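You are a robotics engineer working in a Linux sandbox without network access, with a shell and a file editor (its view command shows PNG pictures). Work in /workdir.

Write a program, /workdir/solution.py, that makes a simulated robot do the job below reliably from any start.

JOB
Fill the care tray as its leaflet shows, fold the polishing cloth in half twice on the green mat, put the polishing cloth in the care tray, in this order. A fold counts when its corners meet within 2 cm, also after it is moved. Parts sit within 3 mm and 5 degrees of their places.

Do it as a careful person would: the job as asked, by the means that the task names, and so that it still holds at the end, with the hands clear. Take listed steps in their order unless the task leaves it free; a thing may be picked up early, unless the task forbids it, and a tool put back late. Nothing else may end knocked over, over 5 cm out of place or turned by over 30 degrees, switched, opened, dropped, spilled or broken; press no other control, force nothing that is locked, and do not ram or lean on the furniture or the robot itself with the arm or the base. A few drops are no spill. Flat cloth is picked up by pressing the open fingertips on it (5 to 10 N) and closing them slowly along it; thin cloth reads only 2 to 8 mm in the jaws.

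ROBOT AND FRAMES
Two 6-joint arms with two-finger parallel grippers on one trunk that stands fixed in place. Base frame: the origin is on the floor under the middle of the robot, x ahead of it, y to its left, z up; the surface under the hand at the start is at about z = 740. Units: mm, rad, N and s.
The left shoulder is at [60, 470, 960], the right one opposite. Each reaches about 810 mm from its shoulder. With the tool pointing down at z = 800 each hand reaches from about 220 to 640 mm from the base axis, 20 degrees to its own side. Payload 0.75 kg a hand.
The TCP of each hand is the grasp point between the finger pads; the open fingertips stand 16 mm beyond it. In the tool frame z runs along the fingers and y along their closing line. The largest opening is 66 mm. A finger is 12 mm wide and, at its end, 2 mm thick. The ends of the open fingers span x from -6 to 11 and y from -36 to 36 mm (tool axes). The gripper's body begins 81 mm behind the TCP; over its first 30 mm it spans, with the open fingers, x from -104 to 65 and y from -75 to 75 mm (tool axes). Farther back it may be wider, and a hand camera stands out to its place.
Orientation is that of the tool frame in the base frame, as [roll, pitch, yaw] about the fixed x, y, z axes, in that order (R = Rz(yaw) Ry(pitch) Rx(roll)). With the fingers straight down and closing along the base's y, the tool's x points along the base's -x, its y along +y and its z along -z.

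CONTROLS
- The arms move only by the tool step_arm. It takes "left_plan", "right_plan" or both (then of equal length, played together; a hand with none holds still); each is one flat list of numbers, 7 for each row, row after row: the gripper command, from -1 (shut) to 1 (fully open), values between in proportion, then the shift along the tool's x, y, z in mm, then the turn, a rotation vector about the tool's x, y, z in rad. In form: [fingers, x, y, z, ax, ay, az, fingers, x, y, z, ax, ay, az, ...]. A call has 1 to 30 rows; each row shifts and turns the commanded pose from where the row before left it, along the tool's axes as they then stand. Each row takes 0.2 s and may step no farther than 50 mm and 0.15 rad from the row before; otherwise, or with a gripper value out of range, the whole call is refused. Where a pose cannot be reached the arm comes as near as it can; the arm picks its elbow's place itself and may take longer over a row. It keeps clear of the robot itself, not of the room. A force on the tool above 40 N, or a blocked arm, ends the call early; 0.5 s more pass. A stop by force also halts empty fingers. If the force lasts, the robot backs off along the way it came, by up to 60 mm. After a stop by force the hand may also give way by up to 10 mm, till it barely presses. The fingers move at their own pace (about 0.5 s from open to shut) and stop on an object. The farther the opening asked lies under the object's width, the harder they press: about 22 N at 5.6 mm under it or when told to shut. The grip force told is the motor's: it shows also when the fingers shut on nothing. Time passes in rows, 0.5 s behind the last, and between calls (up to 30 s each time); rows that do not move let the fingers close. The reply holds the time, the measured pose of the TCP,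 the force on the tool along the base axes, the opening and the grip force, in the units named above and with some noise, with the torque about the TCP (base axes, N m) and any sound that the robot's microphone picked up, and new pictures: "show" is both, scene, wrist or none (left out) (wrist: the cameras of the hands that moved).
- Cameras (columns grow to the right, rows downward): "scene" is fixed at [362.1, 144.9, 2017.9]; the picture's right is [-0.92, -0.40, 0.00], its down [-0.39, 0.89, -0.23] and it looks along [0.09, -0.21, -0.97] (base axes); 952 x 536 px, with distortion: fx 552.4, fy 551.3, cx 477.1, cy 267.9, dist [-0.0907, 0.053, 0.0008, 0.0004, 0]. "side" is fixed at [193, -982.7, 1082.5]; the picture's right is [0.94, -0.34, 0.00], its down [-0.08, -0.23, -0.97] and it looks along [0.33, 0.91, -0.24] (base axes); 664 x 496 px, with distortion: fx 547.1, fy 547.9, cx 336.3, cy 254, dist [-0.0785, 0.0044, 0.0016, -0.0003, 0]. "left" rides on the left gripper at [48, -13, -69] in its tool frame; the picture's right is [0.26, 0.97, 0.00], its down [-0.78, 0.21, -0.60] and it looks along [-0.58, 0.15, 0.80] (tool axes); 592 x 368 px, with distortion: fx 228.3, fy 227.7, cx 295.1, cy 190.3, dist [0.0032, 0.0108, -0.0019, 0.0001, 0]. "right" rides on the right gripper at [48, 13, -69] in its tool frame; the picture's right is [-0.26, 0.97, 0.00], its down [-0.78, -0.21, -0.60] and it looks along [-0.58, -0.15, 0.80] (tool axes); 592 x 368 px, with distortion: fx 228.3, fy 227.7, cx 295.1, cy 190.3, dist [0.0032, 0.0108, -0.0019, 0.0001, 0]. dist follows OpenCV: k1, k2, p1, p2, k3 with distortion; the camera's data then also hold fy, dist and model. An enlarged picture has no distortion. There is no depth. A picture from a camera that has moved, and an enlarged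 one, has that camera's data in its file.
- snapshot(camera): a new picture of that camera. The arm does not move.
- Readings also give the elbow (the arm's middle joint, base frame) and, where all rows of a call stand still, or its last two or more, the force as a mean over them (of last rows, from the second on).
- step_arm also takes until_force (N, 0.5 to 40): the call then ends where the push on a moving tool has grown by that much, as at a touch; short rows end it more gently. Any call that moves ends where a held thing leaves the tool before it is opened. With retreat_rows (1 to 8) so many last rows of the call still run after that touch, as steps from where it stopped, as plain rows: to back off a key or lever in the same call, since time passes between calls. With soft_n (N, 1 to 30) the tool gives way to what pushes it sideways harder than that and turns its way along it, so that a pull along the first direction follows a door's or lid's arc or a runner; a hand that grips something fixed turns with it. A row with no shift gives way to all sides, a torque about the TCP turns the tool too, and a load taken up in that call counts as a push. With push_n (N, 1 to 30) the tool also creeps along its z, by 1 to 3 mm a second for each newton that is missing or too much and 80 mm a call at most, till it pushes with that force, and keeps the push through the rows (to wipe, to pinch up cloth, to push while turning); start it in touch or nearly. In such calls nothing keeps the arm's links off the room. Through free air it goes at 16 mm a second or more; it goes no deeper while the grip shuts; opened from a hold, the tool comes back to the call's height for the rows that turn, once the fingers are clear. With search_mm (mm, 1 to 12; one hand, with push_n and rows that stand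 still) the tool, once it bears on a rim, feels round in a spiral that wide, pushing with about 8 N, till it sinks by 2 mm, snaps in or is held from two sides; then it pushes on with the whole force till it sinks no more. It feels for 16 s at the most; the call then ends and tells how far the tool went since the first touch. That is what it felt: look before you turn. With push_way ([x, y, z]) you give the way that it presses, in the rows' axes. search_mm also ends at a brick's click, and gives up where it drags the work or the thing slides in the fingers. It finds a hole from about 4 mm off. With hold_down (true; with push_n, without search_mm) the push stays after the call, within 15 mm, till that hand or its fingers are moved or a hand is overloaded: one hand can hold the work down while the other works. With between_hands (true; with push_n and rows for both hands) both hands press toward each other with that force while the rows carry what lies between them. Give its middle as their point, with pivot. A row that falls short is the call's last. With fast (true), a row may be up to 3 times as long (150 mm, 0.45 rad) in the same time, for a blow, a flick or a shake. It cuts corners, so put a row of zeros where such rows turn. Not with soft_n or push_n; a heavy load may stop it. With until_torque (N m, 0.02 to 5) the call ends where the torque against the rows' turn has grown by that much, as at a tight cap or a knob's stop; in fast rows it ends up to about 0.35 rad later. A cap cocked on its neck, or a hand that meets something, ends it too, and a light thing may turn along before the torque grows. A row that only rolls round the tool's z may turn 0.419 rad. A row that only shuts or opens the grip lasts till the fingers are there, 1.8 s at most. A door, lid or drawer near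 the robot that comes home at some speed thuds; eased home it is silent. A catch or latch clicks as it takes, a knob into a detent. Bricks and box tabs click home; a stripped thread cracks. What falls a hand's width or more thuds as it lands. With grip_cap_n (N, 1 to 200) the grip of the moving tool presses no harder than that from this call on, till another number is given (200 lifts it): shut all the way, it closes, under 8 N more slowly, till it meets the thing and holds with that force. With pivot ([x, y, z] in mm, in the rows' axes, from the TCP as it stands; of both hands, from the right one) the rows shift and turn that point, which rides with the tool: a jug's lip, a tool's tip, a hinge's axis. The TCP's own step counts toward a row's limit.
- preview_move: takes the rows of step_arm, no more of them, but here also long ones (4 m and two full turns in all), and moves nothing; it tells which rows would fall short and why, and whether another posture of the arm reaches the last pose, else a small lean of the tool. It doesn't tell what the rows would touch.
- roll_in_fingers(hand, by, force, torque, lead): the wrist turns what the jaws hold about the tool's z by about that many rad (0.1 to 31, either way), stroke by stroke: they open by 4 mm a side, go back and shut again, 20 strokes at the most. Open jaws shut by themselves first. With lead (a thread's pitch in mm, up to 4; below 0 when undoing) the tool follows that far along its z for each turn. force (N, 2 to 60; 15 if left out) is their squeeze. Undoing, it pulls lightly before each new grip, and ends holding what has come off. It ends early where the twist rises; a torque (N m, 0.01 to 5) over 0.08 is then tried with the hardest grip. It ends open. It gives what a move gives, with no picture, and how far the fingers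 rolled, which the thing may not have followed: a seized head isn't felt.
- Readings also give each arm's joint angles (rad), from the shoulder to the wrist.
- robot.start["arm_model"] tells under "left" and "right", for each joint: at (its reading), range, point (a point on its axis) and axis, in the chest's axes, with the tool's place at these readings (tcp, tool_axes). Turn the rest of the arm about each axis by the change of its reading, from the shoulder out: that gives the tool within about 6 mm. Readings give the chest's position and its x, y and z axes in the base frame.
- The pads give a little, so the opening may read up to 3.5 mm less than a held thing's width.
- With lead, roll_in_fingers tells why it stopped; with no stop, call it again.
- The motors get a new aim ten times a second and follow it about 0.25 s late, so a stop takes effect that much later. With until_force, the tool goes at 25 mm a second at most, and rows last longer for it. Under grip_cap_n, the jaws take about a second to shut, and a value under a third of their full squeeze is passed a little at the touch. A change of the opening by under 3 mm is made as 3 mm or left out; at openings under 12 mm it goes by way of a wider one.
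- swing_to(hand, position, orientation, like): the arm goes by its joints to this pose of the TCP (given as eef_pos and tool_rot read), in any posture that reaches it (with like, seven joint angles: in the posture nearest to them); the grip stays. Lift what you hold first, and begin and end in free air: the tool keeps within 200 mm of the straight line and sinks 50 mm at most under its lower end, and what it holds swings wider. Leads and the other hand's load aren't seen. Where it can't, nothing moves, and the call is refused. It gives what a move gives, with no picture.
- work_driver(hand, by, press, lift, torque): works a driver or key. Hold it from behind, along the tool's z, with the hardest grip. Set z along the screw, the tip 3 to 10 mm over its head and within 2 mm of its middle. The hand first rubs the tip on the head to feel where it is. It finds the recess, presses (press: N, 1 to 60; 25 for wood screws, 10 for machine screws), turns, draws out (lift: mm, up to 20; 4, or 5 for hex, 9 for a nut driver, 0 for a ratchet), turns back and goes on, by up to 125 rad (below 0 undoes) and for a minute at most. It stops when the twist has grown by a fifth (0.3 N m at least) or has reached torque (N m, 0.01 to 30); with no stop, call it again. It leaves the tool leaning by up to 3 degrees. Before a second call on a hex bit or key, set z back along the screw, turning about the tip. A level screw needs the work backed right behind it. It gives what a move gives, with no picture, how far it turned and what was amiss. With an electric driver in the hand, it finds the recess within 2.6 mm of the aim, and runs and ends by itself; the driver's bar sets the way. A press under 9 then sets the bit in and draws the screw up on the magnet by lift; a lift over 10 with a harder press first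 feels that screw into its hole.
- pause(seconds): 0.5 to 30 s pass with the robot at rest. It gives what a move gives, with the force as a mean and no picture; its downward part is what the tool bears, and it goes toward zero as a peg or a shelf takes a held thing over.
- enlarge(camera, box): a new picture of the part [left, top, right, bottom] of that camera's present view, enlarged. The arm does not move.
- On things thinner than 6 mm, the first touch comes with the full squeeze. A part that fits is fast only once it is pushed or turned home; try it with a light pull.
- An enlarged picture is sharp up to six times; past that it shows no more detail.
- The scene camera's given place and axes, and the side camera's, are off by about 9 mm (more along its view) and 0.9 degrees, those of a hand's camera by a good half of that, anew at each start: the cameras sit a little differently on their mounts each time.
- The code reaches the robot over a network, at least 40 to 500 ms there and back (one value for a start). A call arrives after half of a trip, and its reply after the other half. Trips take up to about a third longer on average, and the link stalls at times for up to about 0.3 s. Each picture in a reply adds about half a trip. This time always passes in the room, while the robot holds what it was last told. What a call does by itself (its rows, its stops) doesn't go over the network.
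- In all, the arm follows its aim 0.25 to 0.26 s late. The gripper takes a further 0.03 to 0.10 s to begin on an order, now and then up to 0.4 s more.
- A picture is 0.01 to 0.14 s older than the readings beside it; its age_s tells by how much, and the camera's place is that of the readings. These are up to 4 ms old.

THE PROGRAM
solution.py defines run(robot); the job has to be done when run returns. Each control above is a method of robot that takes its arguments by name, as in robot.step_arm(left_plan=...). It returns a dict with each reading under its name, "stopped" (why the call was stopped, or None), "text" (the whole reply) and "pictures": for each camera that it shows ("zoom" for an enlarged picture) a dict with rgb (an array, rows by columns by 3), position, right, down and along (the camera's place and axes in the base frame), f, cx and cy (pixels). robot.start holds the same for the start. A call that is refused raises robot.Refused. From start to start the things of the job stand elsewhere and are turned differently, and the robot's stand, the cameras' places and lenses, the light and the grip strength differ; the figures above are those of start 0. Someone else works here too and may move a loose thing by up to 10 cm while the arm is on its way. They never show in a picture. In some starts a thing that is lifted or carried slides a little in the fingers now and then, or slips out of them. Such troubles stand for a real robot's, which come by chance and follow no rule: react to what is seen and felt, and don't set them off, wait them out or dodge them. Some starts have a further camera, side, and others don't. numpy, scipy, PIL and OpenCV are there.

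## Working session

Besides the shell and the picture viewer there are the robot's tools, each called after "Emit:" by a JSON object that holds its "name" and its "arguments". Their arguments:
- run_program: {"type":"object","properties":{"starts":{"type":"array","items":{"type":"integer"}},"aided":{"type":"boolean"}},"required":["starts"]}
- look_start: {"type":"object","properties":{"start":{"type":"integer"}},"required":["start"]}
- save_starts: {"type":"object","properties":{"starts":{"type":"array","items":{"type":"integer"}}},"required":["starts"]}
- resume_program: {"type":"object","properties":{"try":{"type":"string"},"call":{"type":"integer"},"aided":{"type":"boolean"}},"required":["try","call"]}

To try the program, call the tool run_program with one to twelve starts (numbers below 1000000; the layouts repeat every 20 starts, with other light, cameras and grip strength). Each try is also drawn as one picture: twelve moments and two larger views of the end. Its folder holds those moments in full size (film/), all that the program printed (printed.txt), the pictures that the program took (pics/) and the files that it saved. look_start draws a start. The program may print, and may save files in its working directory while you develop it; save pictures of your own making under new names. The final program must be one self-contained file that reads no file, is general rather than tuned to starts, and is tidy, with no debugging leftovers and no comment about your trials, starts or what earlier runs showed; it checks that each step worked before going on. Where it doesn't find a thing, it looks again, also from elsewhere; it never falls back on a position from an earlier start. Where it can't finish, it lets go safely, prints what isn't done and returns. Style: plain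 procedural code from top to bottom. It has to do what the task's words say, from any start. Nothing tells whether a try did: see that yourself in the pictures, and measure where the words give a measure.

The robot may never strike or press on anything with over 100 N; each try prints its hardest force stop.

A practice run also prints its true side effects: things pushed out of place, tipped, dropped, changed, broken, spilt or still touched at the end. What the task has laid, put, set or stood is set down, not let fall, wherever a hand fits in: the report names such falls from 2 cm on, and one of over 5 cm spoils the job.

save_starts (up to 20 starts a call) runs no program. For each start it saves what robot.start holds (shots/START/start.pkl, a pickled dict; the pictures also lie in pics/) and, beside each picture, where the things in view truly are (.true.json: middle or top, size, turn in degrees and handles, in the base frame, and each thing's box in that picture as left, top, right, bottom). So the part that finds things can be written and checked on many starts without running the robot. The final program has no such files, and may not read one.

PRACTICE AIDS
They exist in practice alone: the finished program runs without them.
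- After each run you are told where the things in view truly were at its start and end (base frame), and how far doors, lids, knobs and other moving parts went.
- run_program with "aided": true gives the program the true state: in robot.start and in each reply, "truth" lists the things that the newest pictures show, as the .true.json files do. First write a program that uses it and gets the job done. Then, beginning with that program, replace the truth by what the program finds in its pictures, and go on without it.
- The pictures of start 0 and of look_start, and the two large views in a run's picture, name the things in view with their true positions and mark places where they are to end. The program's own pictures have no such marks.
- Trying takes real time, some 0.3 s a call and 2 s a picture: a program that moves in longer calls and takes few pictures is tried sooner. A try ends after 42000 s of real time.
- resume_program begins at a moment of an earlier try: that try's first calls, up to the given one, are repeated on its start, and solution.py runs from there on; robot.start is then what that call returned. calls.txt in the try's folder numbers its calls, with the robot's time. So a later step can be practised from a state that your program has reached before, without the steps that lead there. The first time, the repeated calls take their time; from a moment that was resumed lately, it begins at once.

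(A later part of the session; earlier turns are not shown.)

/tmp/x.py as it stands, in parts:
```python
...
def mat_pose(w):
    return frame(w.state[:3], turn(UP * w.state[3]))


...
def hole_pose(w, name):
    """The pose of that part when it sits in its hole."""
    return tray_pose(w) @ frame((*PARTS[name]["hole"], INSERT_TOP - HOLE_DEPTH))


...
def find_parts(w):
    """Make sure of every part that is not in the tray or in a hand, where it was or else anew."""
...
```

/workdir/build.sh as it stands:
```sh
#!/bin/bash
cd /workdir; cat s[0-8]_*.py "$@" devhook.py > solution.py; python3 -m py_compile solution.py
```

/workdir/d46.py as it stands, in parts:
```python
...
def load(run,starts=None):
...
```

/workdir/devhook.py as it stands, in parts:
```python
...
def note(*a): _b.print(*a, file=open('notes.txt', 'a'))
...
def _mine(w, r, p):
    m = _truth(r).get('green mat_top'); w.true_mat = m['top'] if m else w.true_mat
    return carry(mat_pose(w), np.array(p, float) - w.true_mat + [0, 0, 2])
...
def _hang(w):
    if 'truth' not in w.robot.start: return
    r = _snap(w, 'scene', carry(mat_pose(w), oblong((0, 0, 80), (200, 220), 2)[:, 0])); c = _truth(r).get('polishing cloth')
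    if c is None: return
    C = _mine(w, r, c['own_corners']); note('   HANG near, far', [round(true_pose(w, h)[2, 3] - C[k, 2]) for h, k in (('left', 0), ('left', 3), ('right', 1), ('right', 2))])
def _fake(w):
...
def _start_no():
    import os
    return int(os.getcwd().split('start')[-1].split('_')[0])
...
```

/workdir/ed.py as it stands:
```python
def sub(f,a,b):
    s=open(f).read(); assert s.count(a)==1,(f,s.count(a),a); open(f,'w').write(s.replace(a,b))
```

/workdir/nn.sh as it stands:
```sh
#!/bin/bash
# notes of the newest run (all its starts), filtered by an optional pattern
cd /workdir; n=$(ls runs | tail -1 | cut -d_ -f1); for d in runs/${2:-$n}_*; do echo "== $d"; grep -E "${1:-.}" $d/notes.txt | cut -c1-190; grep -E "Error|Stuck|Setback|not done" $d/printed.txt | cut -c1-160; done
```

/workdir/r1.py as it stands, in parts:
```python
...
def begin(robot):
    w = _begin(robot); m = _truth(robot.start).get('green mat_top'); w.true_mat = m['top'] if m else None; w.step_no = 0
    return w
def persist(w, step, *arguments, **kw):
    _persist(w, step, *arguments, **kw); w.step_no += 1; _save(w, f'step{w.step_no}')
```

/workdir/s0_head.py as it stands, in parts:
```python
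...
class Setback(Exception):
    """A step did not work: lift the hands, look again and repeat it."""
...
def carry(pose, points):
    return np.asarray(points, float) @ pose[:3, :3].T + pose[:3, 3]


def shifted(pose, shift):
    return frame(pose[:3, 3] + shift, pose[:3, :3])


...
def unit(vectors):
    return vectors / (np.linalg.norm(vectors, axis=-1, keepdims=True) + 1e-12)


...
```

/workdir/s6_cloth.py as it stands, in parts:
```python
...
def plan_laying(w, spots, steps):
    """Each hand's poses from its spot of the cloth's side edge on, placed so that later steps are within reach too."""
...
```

```bash
cd /workdir && cat q25.py; grep -n "def begin" -A22 s3_survey.py; grep -n "def room_around" -A32 s*.py; grep -n "def travel" -A50 s5_parts.py | head -90
```

```text
def drag2(w, hand, pose, shift):
    w.arms[hand].gap = 0.0
    travel(w, hand, shifted(pose, UP * 22))
    glide(w, {hand: [shifted(pose, UP * 14)]}, 4)
    glide(w, {hand: [pose]}, 3, until_force=3)
    first = true_pose(w, hand)
    goal, stroke = true_pose(w, hand)[:3, 3] + shift, shift + 4 * unit(shift) + 2 * mat_pose(w)[:3, 0]
    for _ in range(3):
        glide(w, {hand: [shifted(true_pose(w, hand), stroke)]}, 3, **pressing(w, hand, 2.0))
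        note('   combed', hand, shift.round(), (true_pose(w, hand) - first)[:3, 3].round(1), 'z', round(first[2, 3] - pose[2, 3], 1))
        stroke = (goal - true_pose(w, hand)[:3, 3]) * [1, 1, 0]
        if stroke @ unit(shift) < 2.5:
            break
    glide(w, {hand: [shifted(true_pose(w, hand), UP * 30)]}, 8)
def comb(w):
    corners, points = see_cloth(w)
    C0 = _own(w)
    inward = unit(corners[2] - corners[3])
    edge = on_outline(points, corners[[0, 3]].mean(0), inward)
    goal = on_outline(points, corners[[1, 2]].mean(0), -inward)
    _, hand, lean, tilt, pull = second_way(w, edge, inward, (goal - edge) @ inward)
    axes = hand_axes(bearing(inward) + np.pi / 2, np.radians(lean))
    def shot():
        w.arms[hand].gap = SCOOP_OPENING
        travel(w, hand, frame(edge + inward * 12 + UP * 25, axes))
        _peek(w, hand, edge, inward, look(w, hand, np.array([edge + (x, y, 0) for x in (-50, 60) for y in (-50, 20)])))
    shot()
    drag2(w, hand, frame(edge + inward * 22, axes), inward * 6)
    shot()
    see_cloth(w); C1 = _own(w)
    note('COMB NL NR FR FL moved', (C1 - C0)[:, :2].round(1).tolist(), 'FL-NL', (C0[3] - C0[0])[:2].round(1), '->', (C1[3] - C1[0])[:2].round(1))
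_begin, _persist = begin, persist
def begin(robot):
    w = _begin(robot); m = _truth(robot.start).get('green mat_top'); w.true_mat = m['top'] if m else None; w.step_no = 0
    return w
def persist(w, step, *arguments, **kw):
    _persist(w, step, *arguments, **kw); w.step_no += 1; _save(w, f'step{w.step_no}')
def run(robot):
    w = begin(robot); persist(w, survey)
    find_parts(w); w.step_no = 8
    persist(w, change_cloth, fold_first, "flat", "folded once")
    persist(w, comb)
    persist(w, change_cloth, fold_second, "folded once", "folded twice")
    persist(w, square_cloth)
    persist(w, change_cloth, stow_cloth, "folded twice", "in the tray")
3:def begin(robot):
4-    """Everything that the program knows: the arms, the cameras, and the unknowns with their spread."""
5-    start = robot.start
6-    w = SimpleNamespace(
7-        robot=robot, reading=start, arms={hand: make_arm(start, hand) for hand in HANDS},
8-        lenses={name: make_view(start["pictures"][name], name) for name in ("scene",) + HANDS},
9-        casts={},                   # each camera's colour of the mat
10-        first_look=None,            # the scene before anything was moved
11-        state=np.zeros(UNKNOWNS),
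12-        parts={},                   # the pose of each thing that is not in a hand
13-        seated=[],                  # the parts that sit in their holes
14-        misses=[],                  # where a hand has gone for a part in vain
15-        scooped=False,              # whether the cloth's edge has been scooped since the first fold
16-        unfoldings=0,
17-        squared=False,
18-        lower_edge=np.zeros(3),     # a point of the edge onto which the second fold was laid,
19-        lower_corner=np.zeros(3),   # the far end of that edge,
20-        leftward=np.zeros(3),       # the way across the cloth from there,
21-        overhang=0.0)               # and how far the upper layers jut out over that edge
22-    joint_spread = np.radians([1.2, 1.0, 1.0, 2.0, 2.0, 2.0, 0.4, 0.4, 0.4])
23-    arm_spread = np.r_[joint_spread, [1.5] * 6, np.radians([0.5] * 3), SLACK_SPREAD]
24-    w.spread = np.diag(np.r_[40, 40, 2, 0.1, 40, 40, 0.1, [8] * 3, np.radians([0.8] * 3), arm_spread, arm_spread] ** 2)
25-    w.state[2] = BENCH_Z
s5_parts.py:22:def room_around(w, points, apart_from=None):
s5_parts.py-23-    """How near these points come to the bench, the tray or a known thing. Room below counts fourfold."""
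s5_parts.py-24-    local = carry(np.linalg.inv(tray_pose(w)), points)
s5_parts.py-25-    beyond, height = (np.abs(local[:, :2]) - TRAY_HALF).max(1), local[:, 2]
s5_parts.py-26-    rim = np.maximum(np.abs(beyond + TRAY_WALL / 2) - TRAY_WALL / 2, height - TRAY_TOP)
s5_parts.py-27-    insert = np.maximum(np.maximum(beyond, local[:, 0] - INSERT_END), 4 * (height - INSERT_TOP))
s5_parts.py-28-    return min([rim.min(), insert.min(), 4 * height.min()] +
s5_parts.py-29-               [distance_to(name, pose, points).min() for name, pose in w.parts.items() if name != apart_from])
s5_parts.py-30-
s5_parts.py-31-
s5_parts.py-32-def roll_of(w, hand, pose):
s5_parts.py-33-    """How far the wrist is turned away from straight ahead."""
s5_parts.py-34-    return wrap(bearing(pose[:3, 1]) - np.pi / 2 - bearing(pose[:3, 3] - w.arms[hand].shoulder))
s5_parts.py-35-
s5_parts.py-36-
s5_parts.py-37-def way_between(w, hand, start, end):
s5_parts.py-38-    """Poses from start to end, with the wrist turning the way that its range allows."""
s5_parts.py-39-    yaws = [bearing(pose[:3, 3] - w.arms[hand].shoulder) + roll_of(w, hand, pose) for pose in (start, end)]
s5_parts.py-40-    first, last = (turn(-UP * yaw) @ pose[:3, :3] for yaw, pose in zip(yaws, (start, end)))
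s5_parts.py-41-    return [frame(start[:3, 3] + share * (end[:3, 3] - start[:3, 3]),
s5_parts.py-42-                  turn(UP * np.interp(share, (0, 1), yaws)) @ turn(share * turn_of(last @ first.T)) @ first)
s5_parts.py-43-            for share in np.linspace(0, 1, 25)]
s5_parts.py-44-
s5_parts.py-45-
s5_parts.py-46-def travel(w, hand, goal, stride=30.0):
s5_parts.py-47-    """Come down on a pose, by a way just high enough that the hand and its load pass over everything."""
s5_parts.py-48-    points, way = moving_points(w, hand), way_between(w, hand, true_pose(w, hand), shifted(goal, UP * 20))
s5_parts.py-49-    lows = [carry(pose, points)[:, 2].min() - bench_z(w) for pose in way]
s5_parts.py-50-    for level in range(22, 220, 10):
s5_parts.py-51-        lifted = [shifted(pose, UP * max(0, level - low)) for pose, low in zip(way, lows)]
s5_parts.py-52-        if all(room_around(w, carry(pose, points)) > 16 for pose in lifted):
s5_parts.py-53-            break
s5_parts.py-54-    glide(w, {hand: lifted + [goal]}, stride)
--
solution.py:1127:def room_around(w, points, apart_from=None):
solution.py-1128-    """How near these points come to the bench, the tray or a known thing. Room below counts fourfold."""
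solution.py-1129-    local = carry(np.linalg.inv(tray_pose(w)), points)
solution.py-1130-    beyond, height = (np.abs(local[:, :2]) - TRAY_HALF).max(1), local[:, 2]
solution.py-1131-    rim = np.maximum(np.abs(beyond + TRAY_WALL / 2) - TRAY_WALL / 2, height - TRAY_TOP)
solution.py-1132-    insert = np.maximum(np.maximum(beyond, local[:, 0] - INSERT_END), 4 * (height - INSERT_TOP))
solution.py-1133-    return min([rim.min(), insert.min(), 4 * height.min()] +
solution.py-1134-               [distance_to(name, pose, points).min() for name, pose in w.parts.items() if name != apart_from])
solution.py-1135-
solution.py-1136-
solution.py-1137-def roll_of(w, hand, pose):
solution.py-1138-    """How far the wrist is turned away from straight ahead."""
solution.py-1139-    return wrap(bearing(pose[:3, 1]) - np.pi / 2 - bearing(pose[:3, 3] - w.arms[hand].shoulder))
solution.py-1140-
solution.py-1141-
solution.py-1142-def way_between(w, hand, start, end):
solution.py-1143-    """Poses from start to end, with the wrist turning the way that its range allows."""
solution.py-1144-    yaws = [bearing(pose[:3, 3] - w.arms[hand].shoulder) + roll_of(w, hand, pose) for pose in (start, end)]
solution.py-1145-    first, last = (turn(-UP * yaw) @ pose[:3, :3] for yaw, pose in zip(yaws, (start, end)))
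solution.py-1146-    return [frame(start[:3, 3] + share * (end[:3, 3] - start[:3, 3]),
solution.py-1147-                  turn(UP * np.interp(share, (0, 1), yaws)) @ turn(share * turn_of(last @ first.T)) @ first)
solution.py-1148-            for share in np.linspace(0, 1, 25)]
solution.py-1149-
solution.py-1150-
solution.py-1151-def travel(w, hand, goal, stride=30.0):
solution.py-1152-    """Come down on a pose, by a way just high enough that the hand and its load pass over everything."""
solution.py-1153-    points, way = moving_points(w, hand), way_between(w, hand, true_pose(w, hand), shifted(goal, UP * 20))
solution.py-1154-    lows = [carry(pose, points)[:, 2].min() - bench_z(w) for pose in way]
solution.py-1155-    for level in range(22, 220, 10):
solution.py-1156-        lifted = [shifted(pose, UP * max(0, level - low)) for pose, low in zip(way, lows)]
solution.py-1157-        if all(room_around(w, carry(pose, points)) > 16 for pose in lifted):
solution.py-1158-            break
solution.py-1159-    glide(w, {hand: lifted + [goal]}, stride)
46:def travel(w, hand, goal, stride=30.0):
47-    """Come down on a pose, by a way just high enough that the hand and its load pass over everything."""
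48-    points, way = moving_points(w, hand), way_between(w, hand, true_pose(w, hand), shifted(goal, UP * 20))
49-    lows = [carry(pose, points)[:, 2].min() - bench_z(w) for pose in way]
50-    for level in range(22, 220, 10):
51-        lifted = [shifted(pose, UP * max(0, level - low)) for pose, low in zip(way, lows)]
52-        if all(room_around(w, carry(pose, points)) > 16 for pose in lifted):
53-            break
54-    glide(w, {hand: lifted + [goal]}, stride)
55-
56-
57-def park(w, hand):
58-    if np.linalg.norm(difference(park_pose(w, hand), true_pose(w, hand))[:3]) > 60:
59-        travel(w, hand, park_pose(w, hand), 45)
60-
61-
62-def rise(w, hand, height):
63-    """Go straight up till the tip is that far above the bench."""
64-    pose = true_pose(w, hand)
65-    if pose[2, 3] < bench_z(w) + height - 5:
66-        glide(w, {hand: [shifted(pose, UP * (bench_z(w) + height - pose[2, 3]))]}, 18)
67-
68-
69-# ---------------------------------------------------------------- choosing how to hold a part
70-# A hold is the part's pose in the tip frame.
71-
72-def like_places(name, pose, price=0.0):
73-    """This pose with the part turned about its height in every way that leaves it as it was."""
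74-    return [(price, pose @ frame(0, turn(UP * angle))) for angle in ANY_TURN[::12 if "box" in PARTS[name] else 1]]
75-
76-
77-def standing_places(name, spot):
78-    """Ways to stand a part on this spot. A stick is best turned so that it faces both arms."""
79-    weight = 8 if "box" in PARTS[name] else 0
80-    return [(weight * abs(wrap(yaw - np.pi / 4, np.pi / 2)), frame(spot, turn(UP * yaw))) for yaw in ANY_TURN]
81-
82-
83-def lying_places(w, hand, name, spot):
84-    """Ways to lay a part on this spot, best with its top toward that arm, which can then stand it up."""
85-    toward_arm = bearing(w.arms[hand].shoulder - spot)
86-    angles = [(abs(wrap(bearing(pose[:3, 2]) - toward_arm)), pose) for pose in lying(name, spot)]
87-    return [(4 * angle + 40 * (angle > 0.7), pose @ frame(0, turn(UP * roll)))
88-            for angle, pose in angles for roll in (0, np.pi)]
89-
90-
91-def width_in(name, held):
92-    shape = PARTS[name]
93-    if "box" in shape:
94-        return 2 * np.abs(held[1, :2]) @ shape["box"]
95-    return shape["width"]
96-
```

```bash
cd /workdir && cat > force.py <<'EOF'

_pinch, _scoop = pinch, scoop
def pinch(w, hand, pose):
    mode = _start_no() % 3
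    if w.unfoldings == 0 and (mode, hand) in ((1, 'left'), (2, 'right')):
        pose = shifted(pose, mat_pose(w)[:3, 0] * (5.5 if mode == 1 else -6)); note('FORCED offset', hand)
    _pinch(w, hand, pose)
def scoop(w, hand, points, edge, inward, axes, layers, opening):
    _scoop(w, hand, points, edge, inward, axes, layers, opening)
    if layers == 2 and w.unfoldings == 0: raise Setback('FORCED thin')
EOF
cat > only.py <<'EOF'

def run(robot):
    w = begin(robot); persist(w, survey)
    find_parts(w); w.step_no = 8
    persist(w, fold_and_stow)
EOF
python3 - <<'EOF'
from ed import sub
sub('devhook.py', """    C = _mine(w, r, c['own_corners']); note('   HANG near, far',""", """    C = _mine(w, r, c['own_corners']); note('   hanging', (C - mat_pose(w)[:3, 3]).round().astype(int).tolist()); note('   HANG near, far',""")
EOF
./build.sh r1.py force.py only.py
```

```text
(no output)
```

Emit:
{"name": "run_program", "arguments": {"starts": [621,622], "aided": true}}

```text
start 621: the program ran to its end; ended at 156 s after 72 calls; force stops 0; side effects: none; picture: runs/127_start621/film.png
truly, at the start (base frame, mm): polish tin middle [390.0, 226.0, 758.0], turned -56.0 degrees; oil bottle middle [627.0, 172.0, 784.0], turned 140.0 degrees; wax brush middle [643.0, 236.0, 781.0], turned -105.0 degrees; beech touch up pen middle [500.0, 170.0, 792.0], turned -90.0 degrees; white touch up pen middle [500.0, 250.0, 792.0], turned -90.0 degrees; beech filler stick middle [301.0, 187.0, 770.0], turned 121.0 degrees; white filler stick middle [412.0, 150.0, 770.0], turned -106.0 degrees; polishing cloth middle [482.0, -29.0, 744.0], its own corners [[330.0, 98.0, 743.0], [348.0, -179.0, 743.0], [633.0, -147.0, 743.0], [618.0, 108.0, 743.0]],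 94% lying open; green mat top [470.0, -65.0, 742.0], turned -90.0 degrees; care tray top [526.0, -370.0, 744.0], turned -90.0 degrees; care tray middle [470.0, -370.0, 755.0], turned -90.0 degrees; small drawer box middle [570.0, 530.0, 762.0], turned -90.0 degrees
truly, at the end (base frame, mm): polish tin middle [390.0, 226.0, 758.0], turned -56.0 degrees; oil bottle middle [627.0, 172.0, 784.0], turned 140.0 degrees; wax brush middle [643.0, 236.0, 781.0], turned -105.0 degrees; beech touch up pen middle [500.0, 170.0, 792.0], turned -90.0 degrees; white touch up pen middle [500.0, 250.0, 792.0], turned -90.0 degrees; beech filler stick middle [301.0, 187.0, 770.0], turned 121.0 degrees; white filler stick middle [412.0, 150.0, 770.0], turned -106.0 degrees; polishing cloth middle [482.0, -29.0, 744.0], its own corners [[330.0, 98.0, 743.0], [348.0, -179.0, 743.0], [633.0, -147.0, 743.0], [618.0, 108.0, 743.0]], 94% lying open; green mat top [470.0, -65.0, 742.0], turned -90.0 degrees; care tray top [526.0, -370.0, 744.0], turned -90.0 degrees; riser side middle [365.0, -680.0, 780.0], turned 90.0 degrees; riser divider middle [435.0, -680.0, 780.0], turned 90.0 degrees; riser side middle [505.0, -680.0, 780.0], turned 90.0 degrees; care tray middle [470.0, -370.0, 755.0], turned -90.0 degrees; small drawer box middle [570.0, 530.0, 762.0], turned -90.0 degrees
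Trying again: the cloth is out of reach.
Trying again: the cloth is out of reach.
Trying again: the cloth is out of reach.
Trying again: the cloth is out of reach.
Trying again: the cloth is out of reach.
Trying again: the cloth is out of reach.
Trying again: the cloth is out of reach.
Trying again: the cloth is out of reach.
Trying again: the cloth is out of reach.
Trying again: the cloth is out of reach.
Traceback (most recent call last):
  File "solution.py", line 2234, in run
    try: _run(lg)
         ~~~~^^^^
  File "solution.py", line 2207, in run
    persist(w, fold_and_stow)
    ~~~~~~~^^^^^^^^^^^^^^^^^^
  File "solution.py", line 2192, in persist
    _persist(w, step, *arguments, **kw); w.step_no += 1; _save(w, f'step{w.step_no}')
    ~~~~~~~~^^^^^^^^^^^^^^^^^^^^^^^^^^^
  File "solution.py", line 2157, in persist
    raise Stuck(f"a step failed {tries} times")
<run_path>.Stuck: a step failed 10 times
cpu 47.1

start 622: the program ran to its end; ended at 414 s after 173 calls; force stops 0; side effects: none; picture: runs/127_start622/film.png
truly, at the start (base frame, mm): polish tin middle [659.0, 257.0, 758.0], turned -84.0 degrees; oil bottle middle [431.0, 317.0, 784.0], turned -110.0 degrees; wax brush middle [576.0, 201.0, 781.0], turned 81.0 degrees; beech touch up pen middle [500.0, 220.0, 792.0], turned -90.0 degrees; white touch up pen middle [500.0, 300.0, 792.0], turned -90.0 degrees; beech filler stick middle [585.0, 294.0, 770.0], turned -67.0 degrees; white filler stick middle [360.0, 213.0, 770.0], turned 85.0 degrees; polishing cloth middle [479.0, -26.0, 745.0], its own corners [[321.0, 93.0, 743.0], [353.0, -183.0, 743.0], [636.0, -136.0, 743.0], [608.0, 118.0, 743.0]], 94% lying open; green mat top [470.0, -15.0, 742.0], turned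 -90.0 degrees; care tray top [526.0, -320.0, 744.0], turned -90.0 degrees; care tray middle [470.0, -320.0, 755.0], turned -90.0 degrees; care kit leaflet middle [800.0, -23.0, 873.0], turned -86.0 degrees
truly, at the end (base frame, mm): polish tin middle [659.0, 257.0, 758.0], turned -84.0 degrees; oil bottle middle [431.0, 317.0, 784.0], turned -110.0 degrees; wax brush middle [576.0, 201.0, 781.0], turned 81.0 degrees; beech touch up pen middle [500.0, 220.0, 792.0], turned -90.0 degrees; white touch up pen middle [500.0, 300.0, 792.0], turned -90.0 degrees; beech filler stick middle [585.0, 294.0, 770.0], turned -67.0 degrees; white filler stick middle [360.0, 213.0, 770.0], turned 85.0 degrees; polishing cloth middle [527.0, -327.0, 748.0], its own corners [[595.0, -391.0, 750.0], [589.0, -400.0, 745.0], [589.0, -402.0, 747.0], [590.0, -397.0, 749.0]], 25% lying open; green mat top [470.0, -15.0, 742.0], turned -90.0 degrees; care tray top [526.0, -320.0, 744.0], turned -90.0 degrees; riser side middle [365.0, -630.0, 780.0], turned 90.0 degrees; riser divider middle [435.0, -630.0, 780.0], turned 90.0 degrees; riser side middle [505.0, -630.0, 780.0], turned 90.0 degrees; small drawer box middle [570.0, 580.0, 762.0], turned -90.0 degrees; care tray middle [470.0, -320.0, 755.0], turned -90.0 degrees
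Trying again: FORCED thin.
Opening the cloth, to fold it again.
Trying again: the cloth is out of reach.
Opening the cloth, to fold it again.
Trying again: the cloth is out of reach.
Opening the cloth, to fold it again.
Trying again: the cloth is out of reach.
cpu 30.7
```

```bash
cd /workdir && ./nn.sh . 127 | grep -v "land\|step \|closed\|shut\|plan" | cut -c1-150 | head -60; cat d110.py; ls runs/127_start622
```

```text
== runs/127_start621
checkpoint step1 after call 51
   seen stand 0.81 
   seen white stick 0.81 
   seen beech stick 0.77 
   seen white pen 0.94 
   seen beech pen 0.71 
   seen oil bottle 0.78 
   seen wax brush 0.64 
   seen polish tin 0.88 
   cloth [[-142, 162], [-122, -113], [162, -81], [147, 173]] area 775
SHAPE flat [[332, 96, 742], [351, -181, 742], [636, -148, 742], [620, 107, 742]] top 767.0 0.94
checkpoint flat0 after call 54
SETBACK the cloth is out of reach 55
   cloth [[-142, 162], [-122, -113], [162, -81], [148, 173]] area 774
SHAPE flat [[332, 96, 742], [351, -181, 742], [636, -148, 742], [620, 107, 742]] top 767.0 0.94
checkpoint flat0 after call 56
SETBACK the cloth is out of reach 57
   cloth [[-142, 162], [-122, -113], [162, -81], [148, 173]] area 775
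SHAPE flat [[332, 96, 742], [351, -181, 742], [636, -148, 742], [620, 107, 742]] top 767.0 0.94
checkpoint flat0 after call 58
SETBACK the cloth is out of reach 59
   cloth [[-142, 162], [-122, -113], [162, -81], [148, 173]] area 774
SHAPE flat [[332, 96, 742], [351, -181, 742], [636, -148, 742], [620, 107, 742]] top 767.0 0.94
checkpoint flat0 after call 60
SETBACK the cloth is out of reach 61
   cloth [[-142, 162], [-122, -113], [162, -81], [148, 173]] area 774
SHAPE flat [[332, 96, 742], [351, -181, 742], [636, -148, 742], [620, 107, 742]] top 767.0 0.94
checkpoint flat0 after call 62
SETBACK the cloth is out of reach 63
   cloth [[-142, 162], [-122, -113], [162, -81], [148, 173]] area 774
SHAPE flat [[332, 96, 742], [351, -181, 742], [636, -148, 742], [620, 107, 742]] top 767.0 0.94
checkpoint flat0 after call 64
SETBACK the cloth is out of reach 65
   cloth [[-142, 162], [-122, -113], [162, -81], [148, 173]] area 774
SHAPE flat [[332, 96, 742], [351, -181, 742], [636, -148, 742], [620, 107, 742]] top 767.0 0.94
checkpoint flat0 after call 66
SETBACK the cloth is out of reach 67
   cloth [[-142, 162], [-122, -113], [162, -81], [148, 173]] area 774
SHAPE flat [[332, 96, 742], [351, -181, 742], [636, -148, 742], [620, 107, 742]] top 767.0 0.94
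checkpoint flat0 after call 68
SETBACK the cloth is out of reach 69
   cloth [[-142, 162], [-122, -113], [162, -81], [147, 173]] area 774
SHAPE flat [[332, 96, 742], [351, -181, 742], [636, -148, 742], [620, 107, 742]] top 767.0 0.94
checkpoint flat0 after call 70
SETBACK the cloth is out of reach 71
   cloth [[-142, 162], [-122, -113], [162, -81], [147, 173]] area 774
SHAPE flat [[332, 96, 742], [351, -181, 742], [636, -148, 742], [620, 107, 742]] top 767.0 0.94
checkpoint flat0 after call 72
SETBACK the cloth is out of reach 73
== runs/127_start622
checkpoint step1 after call 51
   seen stand 0.7 
   seen white stick 0.8 
   seen beech stick 0.86 
   seen white pen 0.8 
   seen beech pen 0.63 
   seen oil bottle 0.71 
   seen wax brush 0.67 
   seen polish tin 0.75 
import sys,pickle,glob,re,numpy as np,types,time
np.set_printoptions(precision=1,suppress=True,linewidth=170)
N=[]
src=''.join(open(f).read() for f in sorted(glob.glob('s[0-8]_*.py'))); G={'note':lambda *a:N.append(a)}; exec(src,G); g=types.SimpleNamespace(**G)
for d in sorted(glob.glob('runs/122_start*'))[:10]:
    t=open(d+'/notes.txt').read()
    w=types.SimpleNamespace(**pickle.load(open(f'{d}/ckpt_step10.pkl','rb'))); L=pickle.load(open(d+'/log.pkl','rb'))
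    w.reading=next(r for n,kw,r in L[w.calls0::-1] if 'left_eef_pos' in r)
    C=np.array(eval(re.search(r'cloth (\[\[.*\]\]) area \d+\nFOLD1',t)[1]),float); C=g.carry(g.mat_pose(w),np.c_[C,[3.6]*4])
    N.clear(); t0=time.time()
    try: g.plan_laying(w,C[[3,2]]+36*g.unit(C[[0,1]]-C[[3,2]]),g.UNFOLDING); ok='ok'
    except g.Setback: ok='NO'
    print(d[-3:],w.state[:2].round(),ok,round(time.time()-t0,1),[(int(n[1][1]),n[3]) for n in N])
calls.txt
ckpt_flat0.pkl
ckpt_once0.pkl
ckpt_once0s.pkl
ckpt_once1s.pkl
ckpt_once2s.pkl
ckpt_once3s.pkl
ckpt_step1.pkl
ckpt_step9.pkl
ckpt_tray3sq.pkl
ckpt_twice3s.pkl
ckpt_twice3sq.pkl
corn.pkl
film
film.png
log.pkl
notes.txt
pics
printed.txt
solution.py
```

```bash
cd /workdir && cat > d111.py <<'EOF'
import sys,pickle,glob,re,numpy as np,types,time
np.set_printoptions(precision=1,suppress=True,linewidth=170)
N=[]
src=''.join(open(f).read() for f in sorted(glob.glob('s[0-8]_*.py'))); G={'note':lambda *a:N.append(a)}; exec(src,G); g=types.SimpleNamespace(**G)
for d,ck,pat,steps in (('runs/127_start621','flat0','SHAPE flat',g.FIRST_FOLD),('runs/127_start622','once0s','FOLD1',g.UNFOLDING)):
    t=open(d+'/notes.txt').read()
    for seated in (False,True):
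        w=types.SimpleNamespace(**pickle.load(open(f'{d}/ckpt_{ck}.pkl','rb'))); L=pickle.load(open(d+'/log.pkl','rb'))
        w.reading=next(r for n,kw,r in L[w.calls0::-1] if 'left_eef_pos' in r)
        if seated:
            for n in g.PARTS: w.parts[n]=g.hole_pose(w,n)
        C=np.array(eval(re.findall(r'cloth (\[\[.*\]\]) area \d+\n'+pat,t)[-1]),float); C=g.carry(g.mat_pose(w),np.c_[C,[3.6]*4])
        spots=C[[3,2]]+36*g.unit(C[[0,1]]-C[[3,2]]) if steps is g.UNFOLDING else (C[[0,1]]+C[[3,2]])/2
        N.clear(); t0=time.time()
        try: g.plan_laying(w,spots,steps); ok='ok'
        except g.Setback: ok='NO'
        print(d[-3:],'seated' if seated else 'loose',w.state[:2].round(),ok,round(time.time()-t0,1),[(int(n[1][1]),n[2],n[3]) for n in N])
EOF
python3 d111.py; ./nn.sh . 127 | sed -n '/start622/,$p' | grep -v "seen\|step \|closed\|shut\|plan" | cut -c1-150 | head -60
```

```text
621 loose [473. -66.] NO 3.2 [(10, np.float64(51.0), [inf, 16]), (20, np.float64(66.0), [inf, 16]), (0, np.float64(60.0), [inf, 16])]
621 seated [473. -66.] ok 1.8 [(10, np.float64(39.0), [0, 16]), (20, np.float64(39.0), [0, 16]), (0, np.float64(45.0), [0, 16]), (-10, np.float64(45.0), [0, 16])]
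622 loose [472. -15.] NO 3.4 [(10, np.float64(39.0), [inf, 0]), (20, np.float64(33.0), [inf, 0]), (0, np.float64(36.0), [inf, 0]), (-10, np.float64(36.0), [inf, 0])]
622 seated [472. -15.] ok 1.1 [(10, np.float64(27.0), [0, 0]), (20, np.float64(27.0), [0, 0])]
== runs/127_start622
checkpoint step1 after call 51
   cloth [[-149, 108], [-118, -167], [165, -121], [137, 134]] area 775
SHAPE flat [[322, 93, 742], [355, -183, 742], [638, -136, 742], [609, 118, 742]] top 767.0 0.94
checkpoint flat0 after call 54
   outside 0
FORCED offset left
   land left [ 1.9 -1.2]
   weak 2.6 8.3
   land right [0.6 0.3]
   hang 249.2 [2.2, 26.3, 2.0, 33.1]
   hanging [[-4, 162, 30], [2, -123, 24], [11, -122, 26], [-1, 165, 31]]
   HANG near, far [132, 131, 134, 132]
   cloth [[-169, 162], [-168, -123], [-26, -124], [-24, 165]] area 420
FOLD1 gaps 3 2 [-1, -2, -2] [-1, -2, -1] top 747.0
checkpoint once0 after call 77
fold 2: left lean 0 tilt 18 pull 30 length 290
   outside 0
   land left [-0.8 -1.1]
   felt [-11.5  40.1] [2.  1.5] 6.1
   jog 1.1 [ 0.8 36.6] [0.4 6.1] 12.2
   !! 90 stopped in row 7 (left hand): the held thing left the tool; the commanded pose is now the measured one
   swept [20.8 33.9] [1.  3.6] 0.3
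   weak 6.2 10.4
   lifted 4.8 33
SETBACK FORCED thin 97
   cloth [[-166, 164], [-166, -123], [-26, -123], [-31, 168]] area 413
FOLD1 gaps 2 4 [-2, -1, -1] [0, -3, -2] top 762.0
checkpoint once0s after call 100
SETBACK the cloth is out of reach 101
   cloth [[-166, 164], [-166, -123], [-26, -123], [-31, 168]] area 413
FOLD1 gaps 2 4 [-2, -1, -1] [0, -3, -2] top 762.0
checkpoint once1s after call 102
SETBACK the cloth is out of reach 103
   cloth [[-166, 164], [-166, -123], [-26, -123], [-31, 168]] area 413
FOLD1 gaps 2 4 [-2, -1, -1] [0, -3, -2] top 762.0
checkpoint once2s after call 104
SETBACK the cloth is out of reach 105
   cloth [[-166, 164], [-166, -123], [-26, -123], [-31, 168]] area 413
FOLD1 gaps 2 4 [-2, -1, -1] [0, -3, -2] top 762.0
checkpoint once3s after call 106
fold 2: left lean 0 tilt 18 pull 30 length 284
   outside 0
   land left [-0.1  0.4]
   felt [-13.3  38.4] [2.4 1.7] 5.2
   jog 1.4 [-8.8 27.8] [0.2 5.5] 9.4
   swept [21.6 35.9] [0.1 3.8] 17.5
   lifted 2.9 33
   cloth [[-168, 32], [-167, -97], [-25, -96], [-26, 31]] area 185
   pulled [-0. 27.  0.] yaw -89.0 taut 256.0
FOLD1 gaps 19 4 [-3, 4, -18] [-1, -3, -2] top 793.0
   laid [1. 1. 1.] 2.9
   cloth [[-170, 47], [-166, -96], [-25, -94], [-26, 50]] area 210
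FOLD2 worst 20 from FR: NR [-1, -3, -2] NL [-2, 14, 8] FL [-1, 9, 4] top 762.0
checkpoint twice3s after call 129
   corner [[-2, 17], [-1, 0], [0, 3], [-1, 12]]
   layers [-1.25 19.55] 2.8 overhang 0 shift [  0. -10.] apart 19.6
   drawn [ -0. -10.] [-2.2 -6.3 -0.3] z 4.5
   drawn [ -0. -10.] [-2.5 -8.6 -0.2] z 4.5
   cloth [[-170, 44], [-167, -95], [-25, -93], [-25, 48]] area 207
```

```bash
cd /workdir && ./build.sh r1.py force.py
```

```text
(no output)
```

Emit:
{"name": "run_program", "arguments": {"starts": [623,624,625], "aided": true}}

```text
start 623: the program ran to its end; ended at 1382 s after 554 calls; force stops 0; side effects: none; picture: runs/128_start623/film.png
truly, at the start (base frame, mm): polish tin middle [368.0, 330.0, 758.0], turned -145.0 degrees; oil bottle middle [591.0, 291.0, 784.0], turned 178.0 degrees; wax brush middle [396.0, 414.0, 781.0], turned 82.0 degrees; beech touch up pen middle [500.0, 270.0, 792.0], turned -90.0 degrees; white touch up pen middle [500.0, 350.0, 792.0], turned -90.0 degrees; beech filler stick middle [425.0, 257.0, 770.0], turned -60.0 degrees; white filler stick middle [314.0, 255.0, 770.0], turned 44.0 degrees; polishing cloth middle [479.0, 44.0, 744.0], its own corners [[339.0, 185.0, 743.0], [331.0, -93.0, 743.0], [618.0, -87.0, 743.0], [627.0, 168.0, 743.0]], 94% lying open; green mat top [470.0, 35.0, 742.0], turned -90.0 degrees; care tray top [526.0, -270.0, 744.0], turned -90.0 degrees; care tray middle [470.0, -270.0, 755.0], turned -90.0 degrees
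truly, at the end (base frame, mm): polish tin middle [347.0, -203.0, 764.0], turned 172.0 degrees; oil bottle middle [397.0, -249.0, 790.0], turned 110.0 degrees; wax brush middle [332.0, -265.0, 787.0], turned -13.0 degrees; beech touch up pen middle [400.0, -305.0, 794.0], turned -126.0 degrees; white touch up pen middle [400.0, -350.0, 794.0], turned -147.0 degrees; beech filler stick middle [346.0, -306.0, 776.0], turned -90.0 degrees; white filler stick middle [345.0, -350.0, 776.0], turned 89.0 degrees; polishing cloth middle [517.0, -275.0, 753.0], its own corners [[543.0, -314.0, 761.0], [558.0, -340.0, 745.0], [596.0, -352.0, 745.0], [528.0, -264.0, 755.0]], 28% lying open; green mat top [470.0, 35.0, 742.0], turned -90.0 degrees; care tray top [526.0, -270.0, 744.0], turned -90.0 degrees; riser side middle [365.0, -580.0, 780.0], turned 90.0 degrees; riser divider middle [435.0, -580.0, 780.0], turned 90.0 degrees; riser side middle [505.0, -580.0, 780.0], turned 90.0 degrees; small drawer box middle [570.0, 630.0, 762.0], turned -90.0 degrees; care tray middle [470.0, -270.0, 755.0], turned -90.0 degrees
Trying again: FORCED thin.
Opening the cloth, to fold it again.
Opening the cloth, to fold it again.
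Trying again: the right hand did not get the cloth.
Opening the cloth, to fold it again.
Trying again: the right hand did not get the cloth.
Trying again: the left hand may hold only the upper layer.
Trying again: the right hand did not get the cloth.
The parts and the folded cloth are in the tray.
cpu 47.1

start 624: the program ran to its end; ended at 975 s after 404 calls; force stops 0; side effects: none; picture: runs/128_start624/film.png
truly, at the start (base frame, mm): polish tin middle [411.0, 280.0, 758.0], turned -16.0 degrees; oil bottle middle [305.0, 204.0, 784.0], turned 141.0 degrees; wax brush middle [626.0, 303.0, 781.0], turned -102.0 degrees; beech touch up pen middle [500.0, 220.0, 792.0], turned -90.0 degrees; white touch up pen middle [500.0, 300.0, 792.0], turned -90.0 degrees; beech filler stick middle [534.0, 290.0, 770.0], turned -53.0 degrees; white filler stick middle [345.0, 358.0, 770.0], turned 68.0 degrees; polishing cloth middle [478.0, -18.0, 744.0], its own corners [[334.0, 118.0, 743.0], [335.0, -160.0, 743.0], [621.0, -145.0, 743.0], [622.0, 111.0, 743.0]], 94% lying open; green mat top [470.0, -15.0, 742.0], turned -90.0 degrees; care tray top [526.0, -320.0, 744.0], turned -90.0 degrees; care tray middle [470.0, -320.0, 755.0], turned -90.0 degrees; small drawer box middle [570.0, 580.0, 762.0], turned -90.0 degrees
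truly, at the end (base frame, mm): polish tin middle [350.0, -253.0, 764.0], turned -60.0 degrees; oil bottle middle [397.0, -300.0, 790.0], turned 112.0 degrees; wax brush middle [335.0, -314.0, 787.0], turned 167.0 degrees; beech touch up pen middle [402.0, -355.0, 794.0], turned -131.0 degrees; white touch up pen middle [401.0, -400.0, 794.0], turned -128.0 degrees; beech filler stick middle [345.0, -356.0, 776.0], turned -90.0 degrees; white filler stick middle [346.0, -400.0, 776.0], turned 90.0 degrees; polishing cloth middle [546.0, 38.0, 748.0], its own corners [[573.0, 183.0, 753.0], [391.0, -22.0, 744.0], [600.0, -123.0, 743.0], [557.0, 143.0, 743.0]], 52% lying open; green mat top [470.0, -15.0, 742.0], turned -90.0 degrees; care tray top [527.0, -320.0, 744.0], turned -90.0 degrees; riser side middle [365.0, -630.0, 780.0], turned 90.0 degrees; riser divider middle [435.0, -630.0, 780.0], turned 90.0 degrees; riser side middle [505.0, -630.0, 780.0], turned 90.0 degrees; small drawer box middle [570.0, 580.0, 762.0], turned -90.0 degrees; care tray middle [471.0, -320.0, 755.0], turned -90.0 degrees
Trying again: FORCED thin.
Opening the cloth, to fold it again.
Opening the cloth, to fold it again.
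Opening the cloth, to fold it again.
Trying again: the left hand did not get the cloth.
Stopped: the folded cloth is out of reach. Not done: folding the cloth and putting it in the tray.
cpu 43.8

start 625: the program ran to its end; ended at 1158 s after 539 calls; force stops 0; side effects: none; picture: runs/128_start625/film.png
truly, at the start (base frame, mm): polish tin middle [612.0, 318.0, 758.0], turned -7.0 degrees; oil bottle middle [294.0, 393.0, 784.0], turned -30.0 degrees; wax brush middle [376.0, 254.0, 781.0], turned -67.0 degrees; beech touch up pen middle [450.0, 220.0, 792.0], turned -90.0 degrees; white touch up pen middle [450.0, 300.0, 792.0], turned -90.0 degrees; beech filler stick middle [528.0, 281.0, 770.0], turned -44.0 degrees; white filler stick middle [427.0, 367.0, 770.0], turned -178.0 degrees; polishing cloth middle [425.0, -5.0, 744.0], its own corners [[283.0, 133.0, 743.0], [280.0, -144.0, 743.0], [566.0, -134.0, 743.0], [571.0, 121.0, 743.0]], 93% lying open; green mat top [420.0, -15.0, 742.0], turned -90.0 degrees; care tray top [476.0, -320.0, 744.0], turned -90.0 degrees; care tray middle [420.0, -320.0, 755.0], turned -90.0 degrees
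truly, at the end (base frame, mm): polish tin middle [294.0, -255.0, 764.0], turned -60.0 degrees; oil bottle middle [343.0, -300.0, 790.0], turned -79.0 degrees; wax brush middle [278.0, -316.0, 787.0], turned -149.0 degrees; beech touch up pen middle [347.0, -357.0, 794.0], turned -135.0 degrees; white touch up pen middle [346.0, -402.0, 794.0], turned -112.0 degrees; beech filler stick middle [291.0, -357.0, 776.0], turned -90.0 degrees; white filler stick middle [291.0, -401.0, 776.0], turned 90.0 degrees; polishing cloth middle [513.0, 0.0, 751.0], its own corners [[474.0, 50.0, 743.0], [576.0, -117.0, 748.0], [566.0, -128.0, 743.0], [568.0, 157.0, 743.0]], 47% lying open; green mat top [420.0, -15.0, 742.0], turned -90.0 degrees; care tray top [472.0, -321.0, 744.0], turned -90.0 degrees; riser side middle [315.0, -630.0, 780.0], turned 90.0 degrees; riser divider middle [385.0, -630.0, 780.0], turned 90.0 degrees; riser side middle [455.0, -630.0, 780.0], turned 90.0 degrees; small drawer box middle [520.0, 580.0, 762.0], turned -90.0 degrees; care tray middle [416.0, -321.0, 755.0], turned -90.0 degrees; riser back middle [615.0, -710.0, 780.0], turned -90.0 degrees
Trying again: the oil bottle slipped out of the left hand.
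Trying again: the oil bottle did not go into its hole.
Trying again: FORCED thin.
Opening the cloth, to fold it again.
Trying again: the left hand may hold only the upper layer.
Opening the cloth, to fold it again.
Trying again: the left hand may hold only the upper layer.
Opening the cloth, to fold it again.
Stopped: the folded cloth is out of reach. Not done: folding the cloth and putting it in the tray.
cpu 66.1
```

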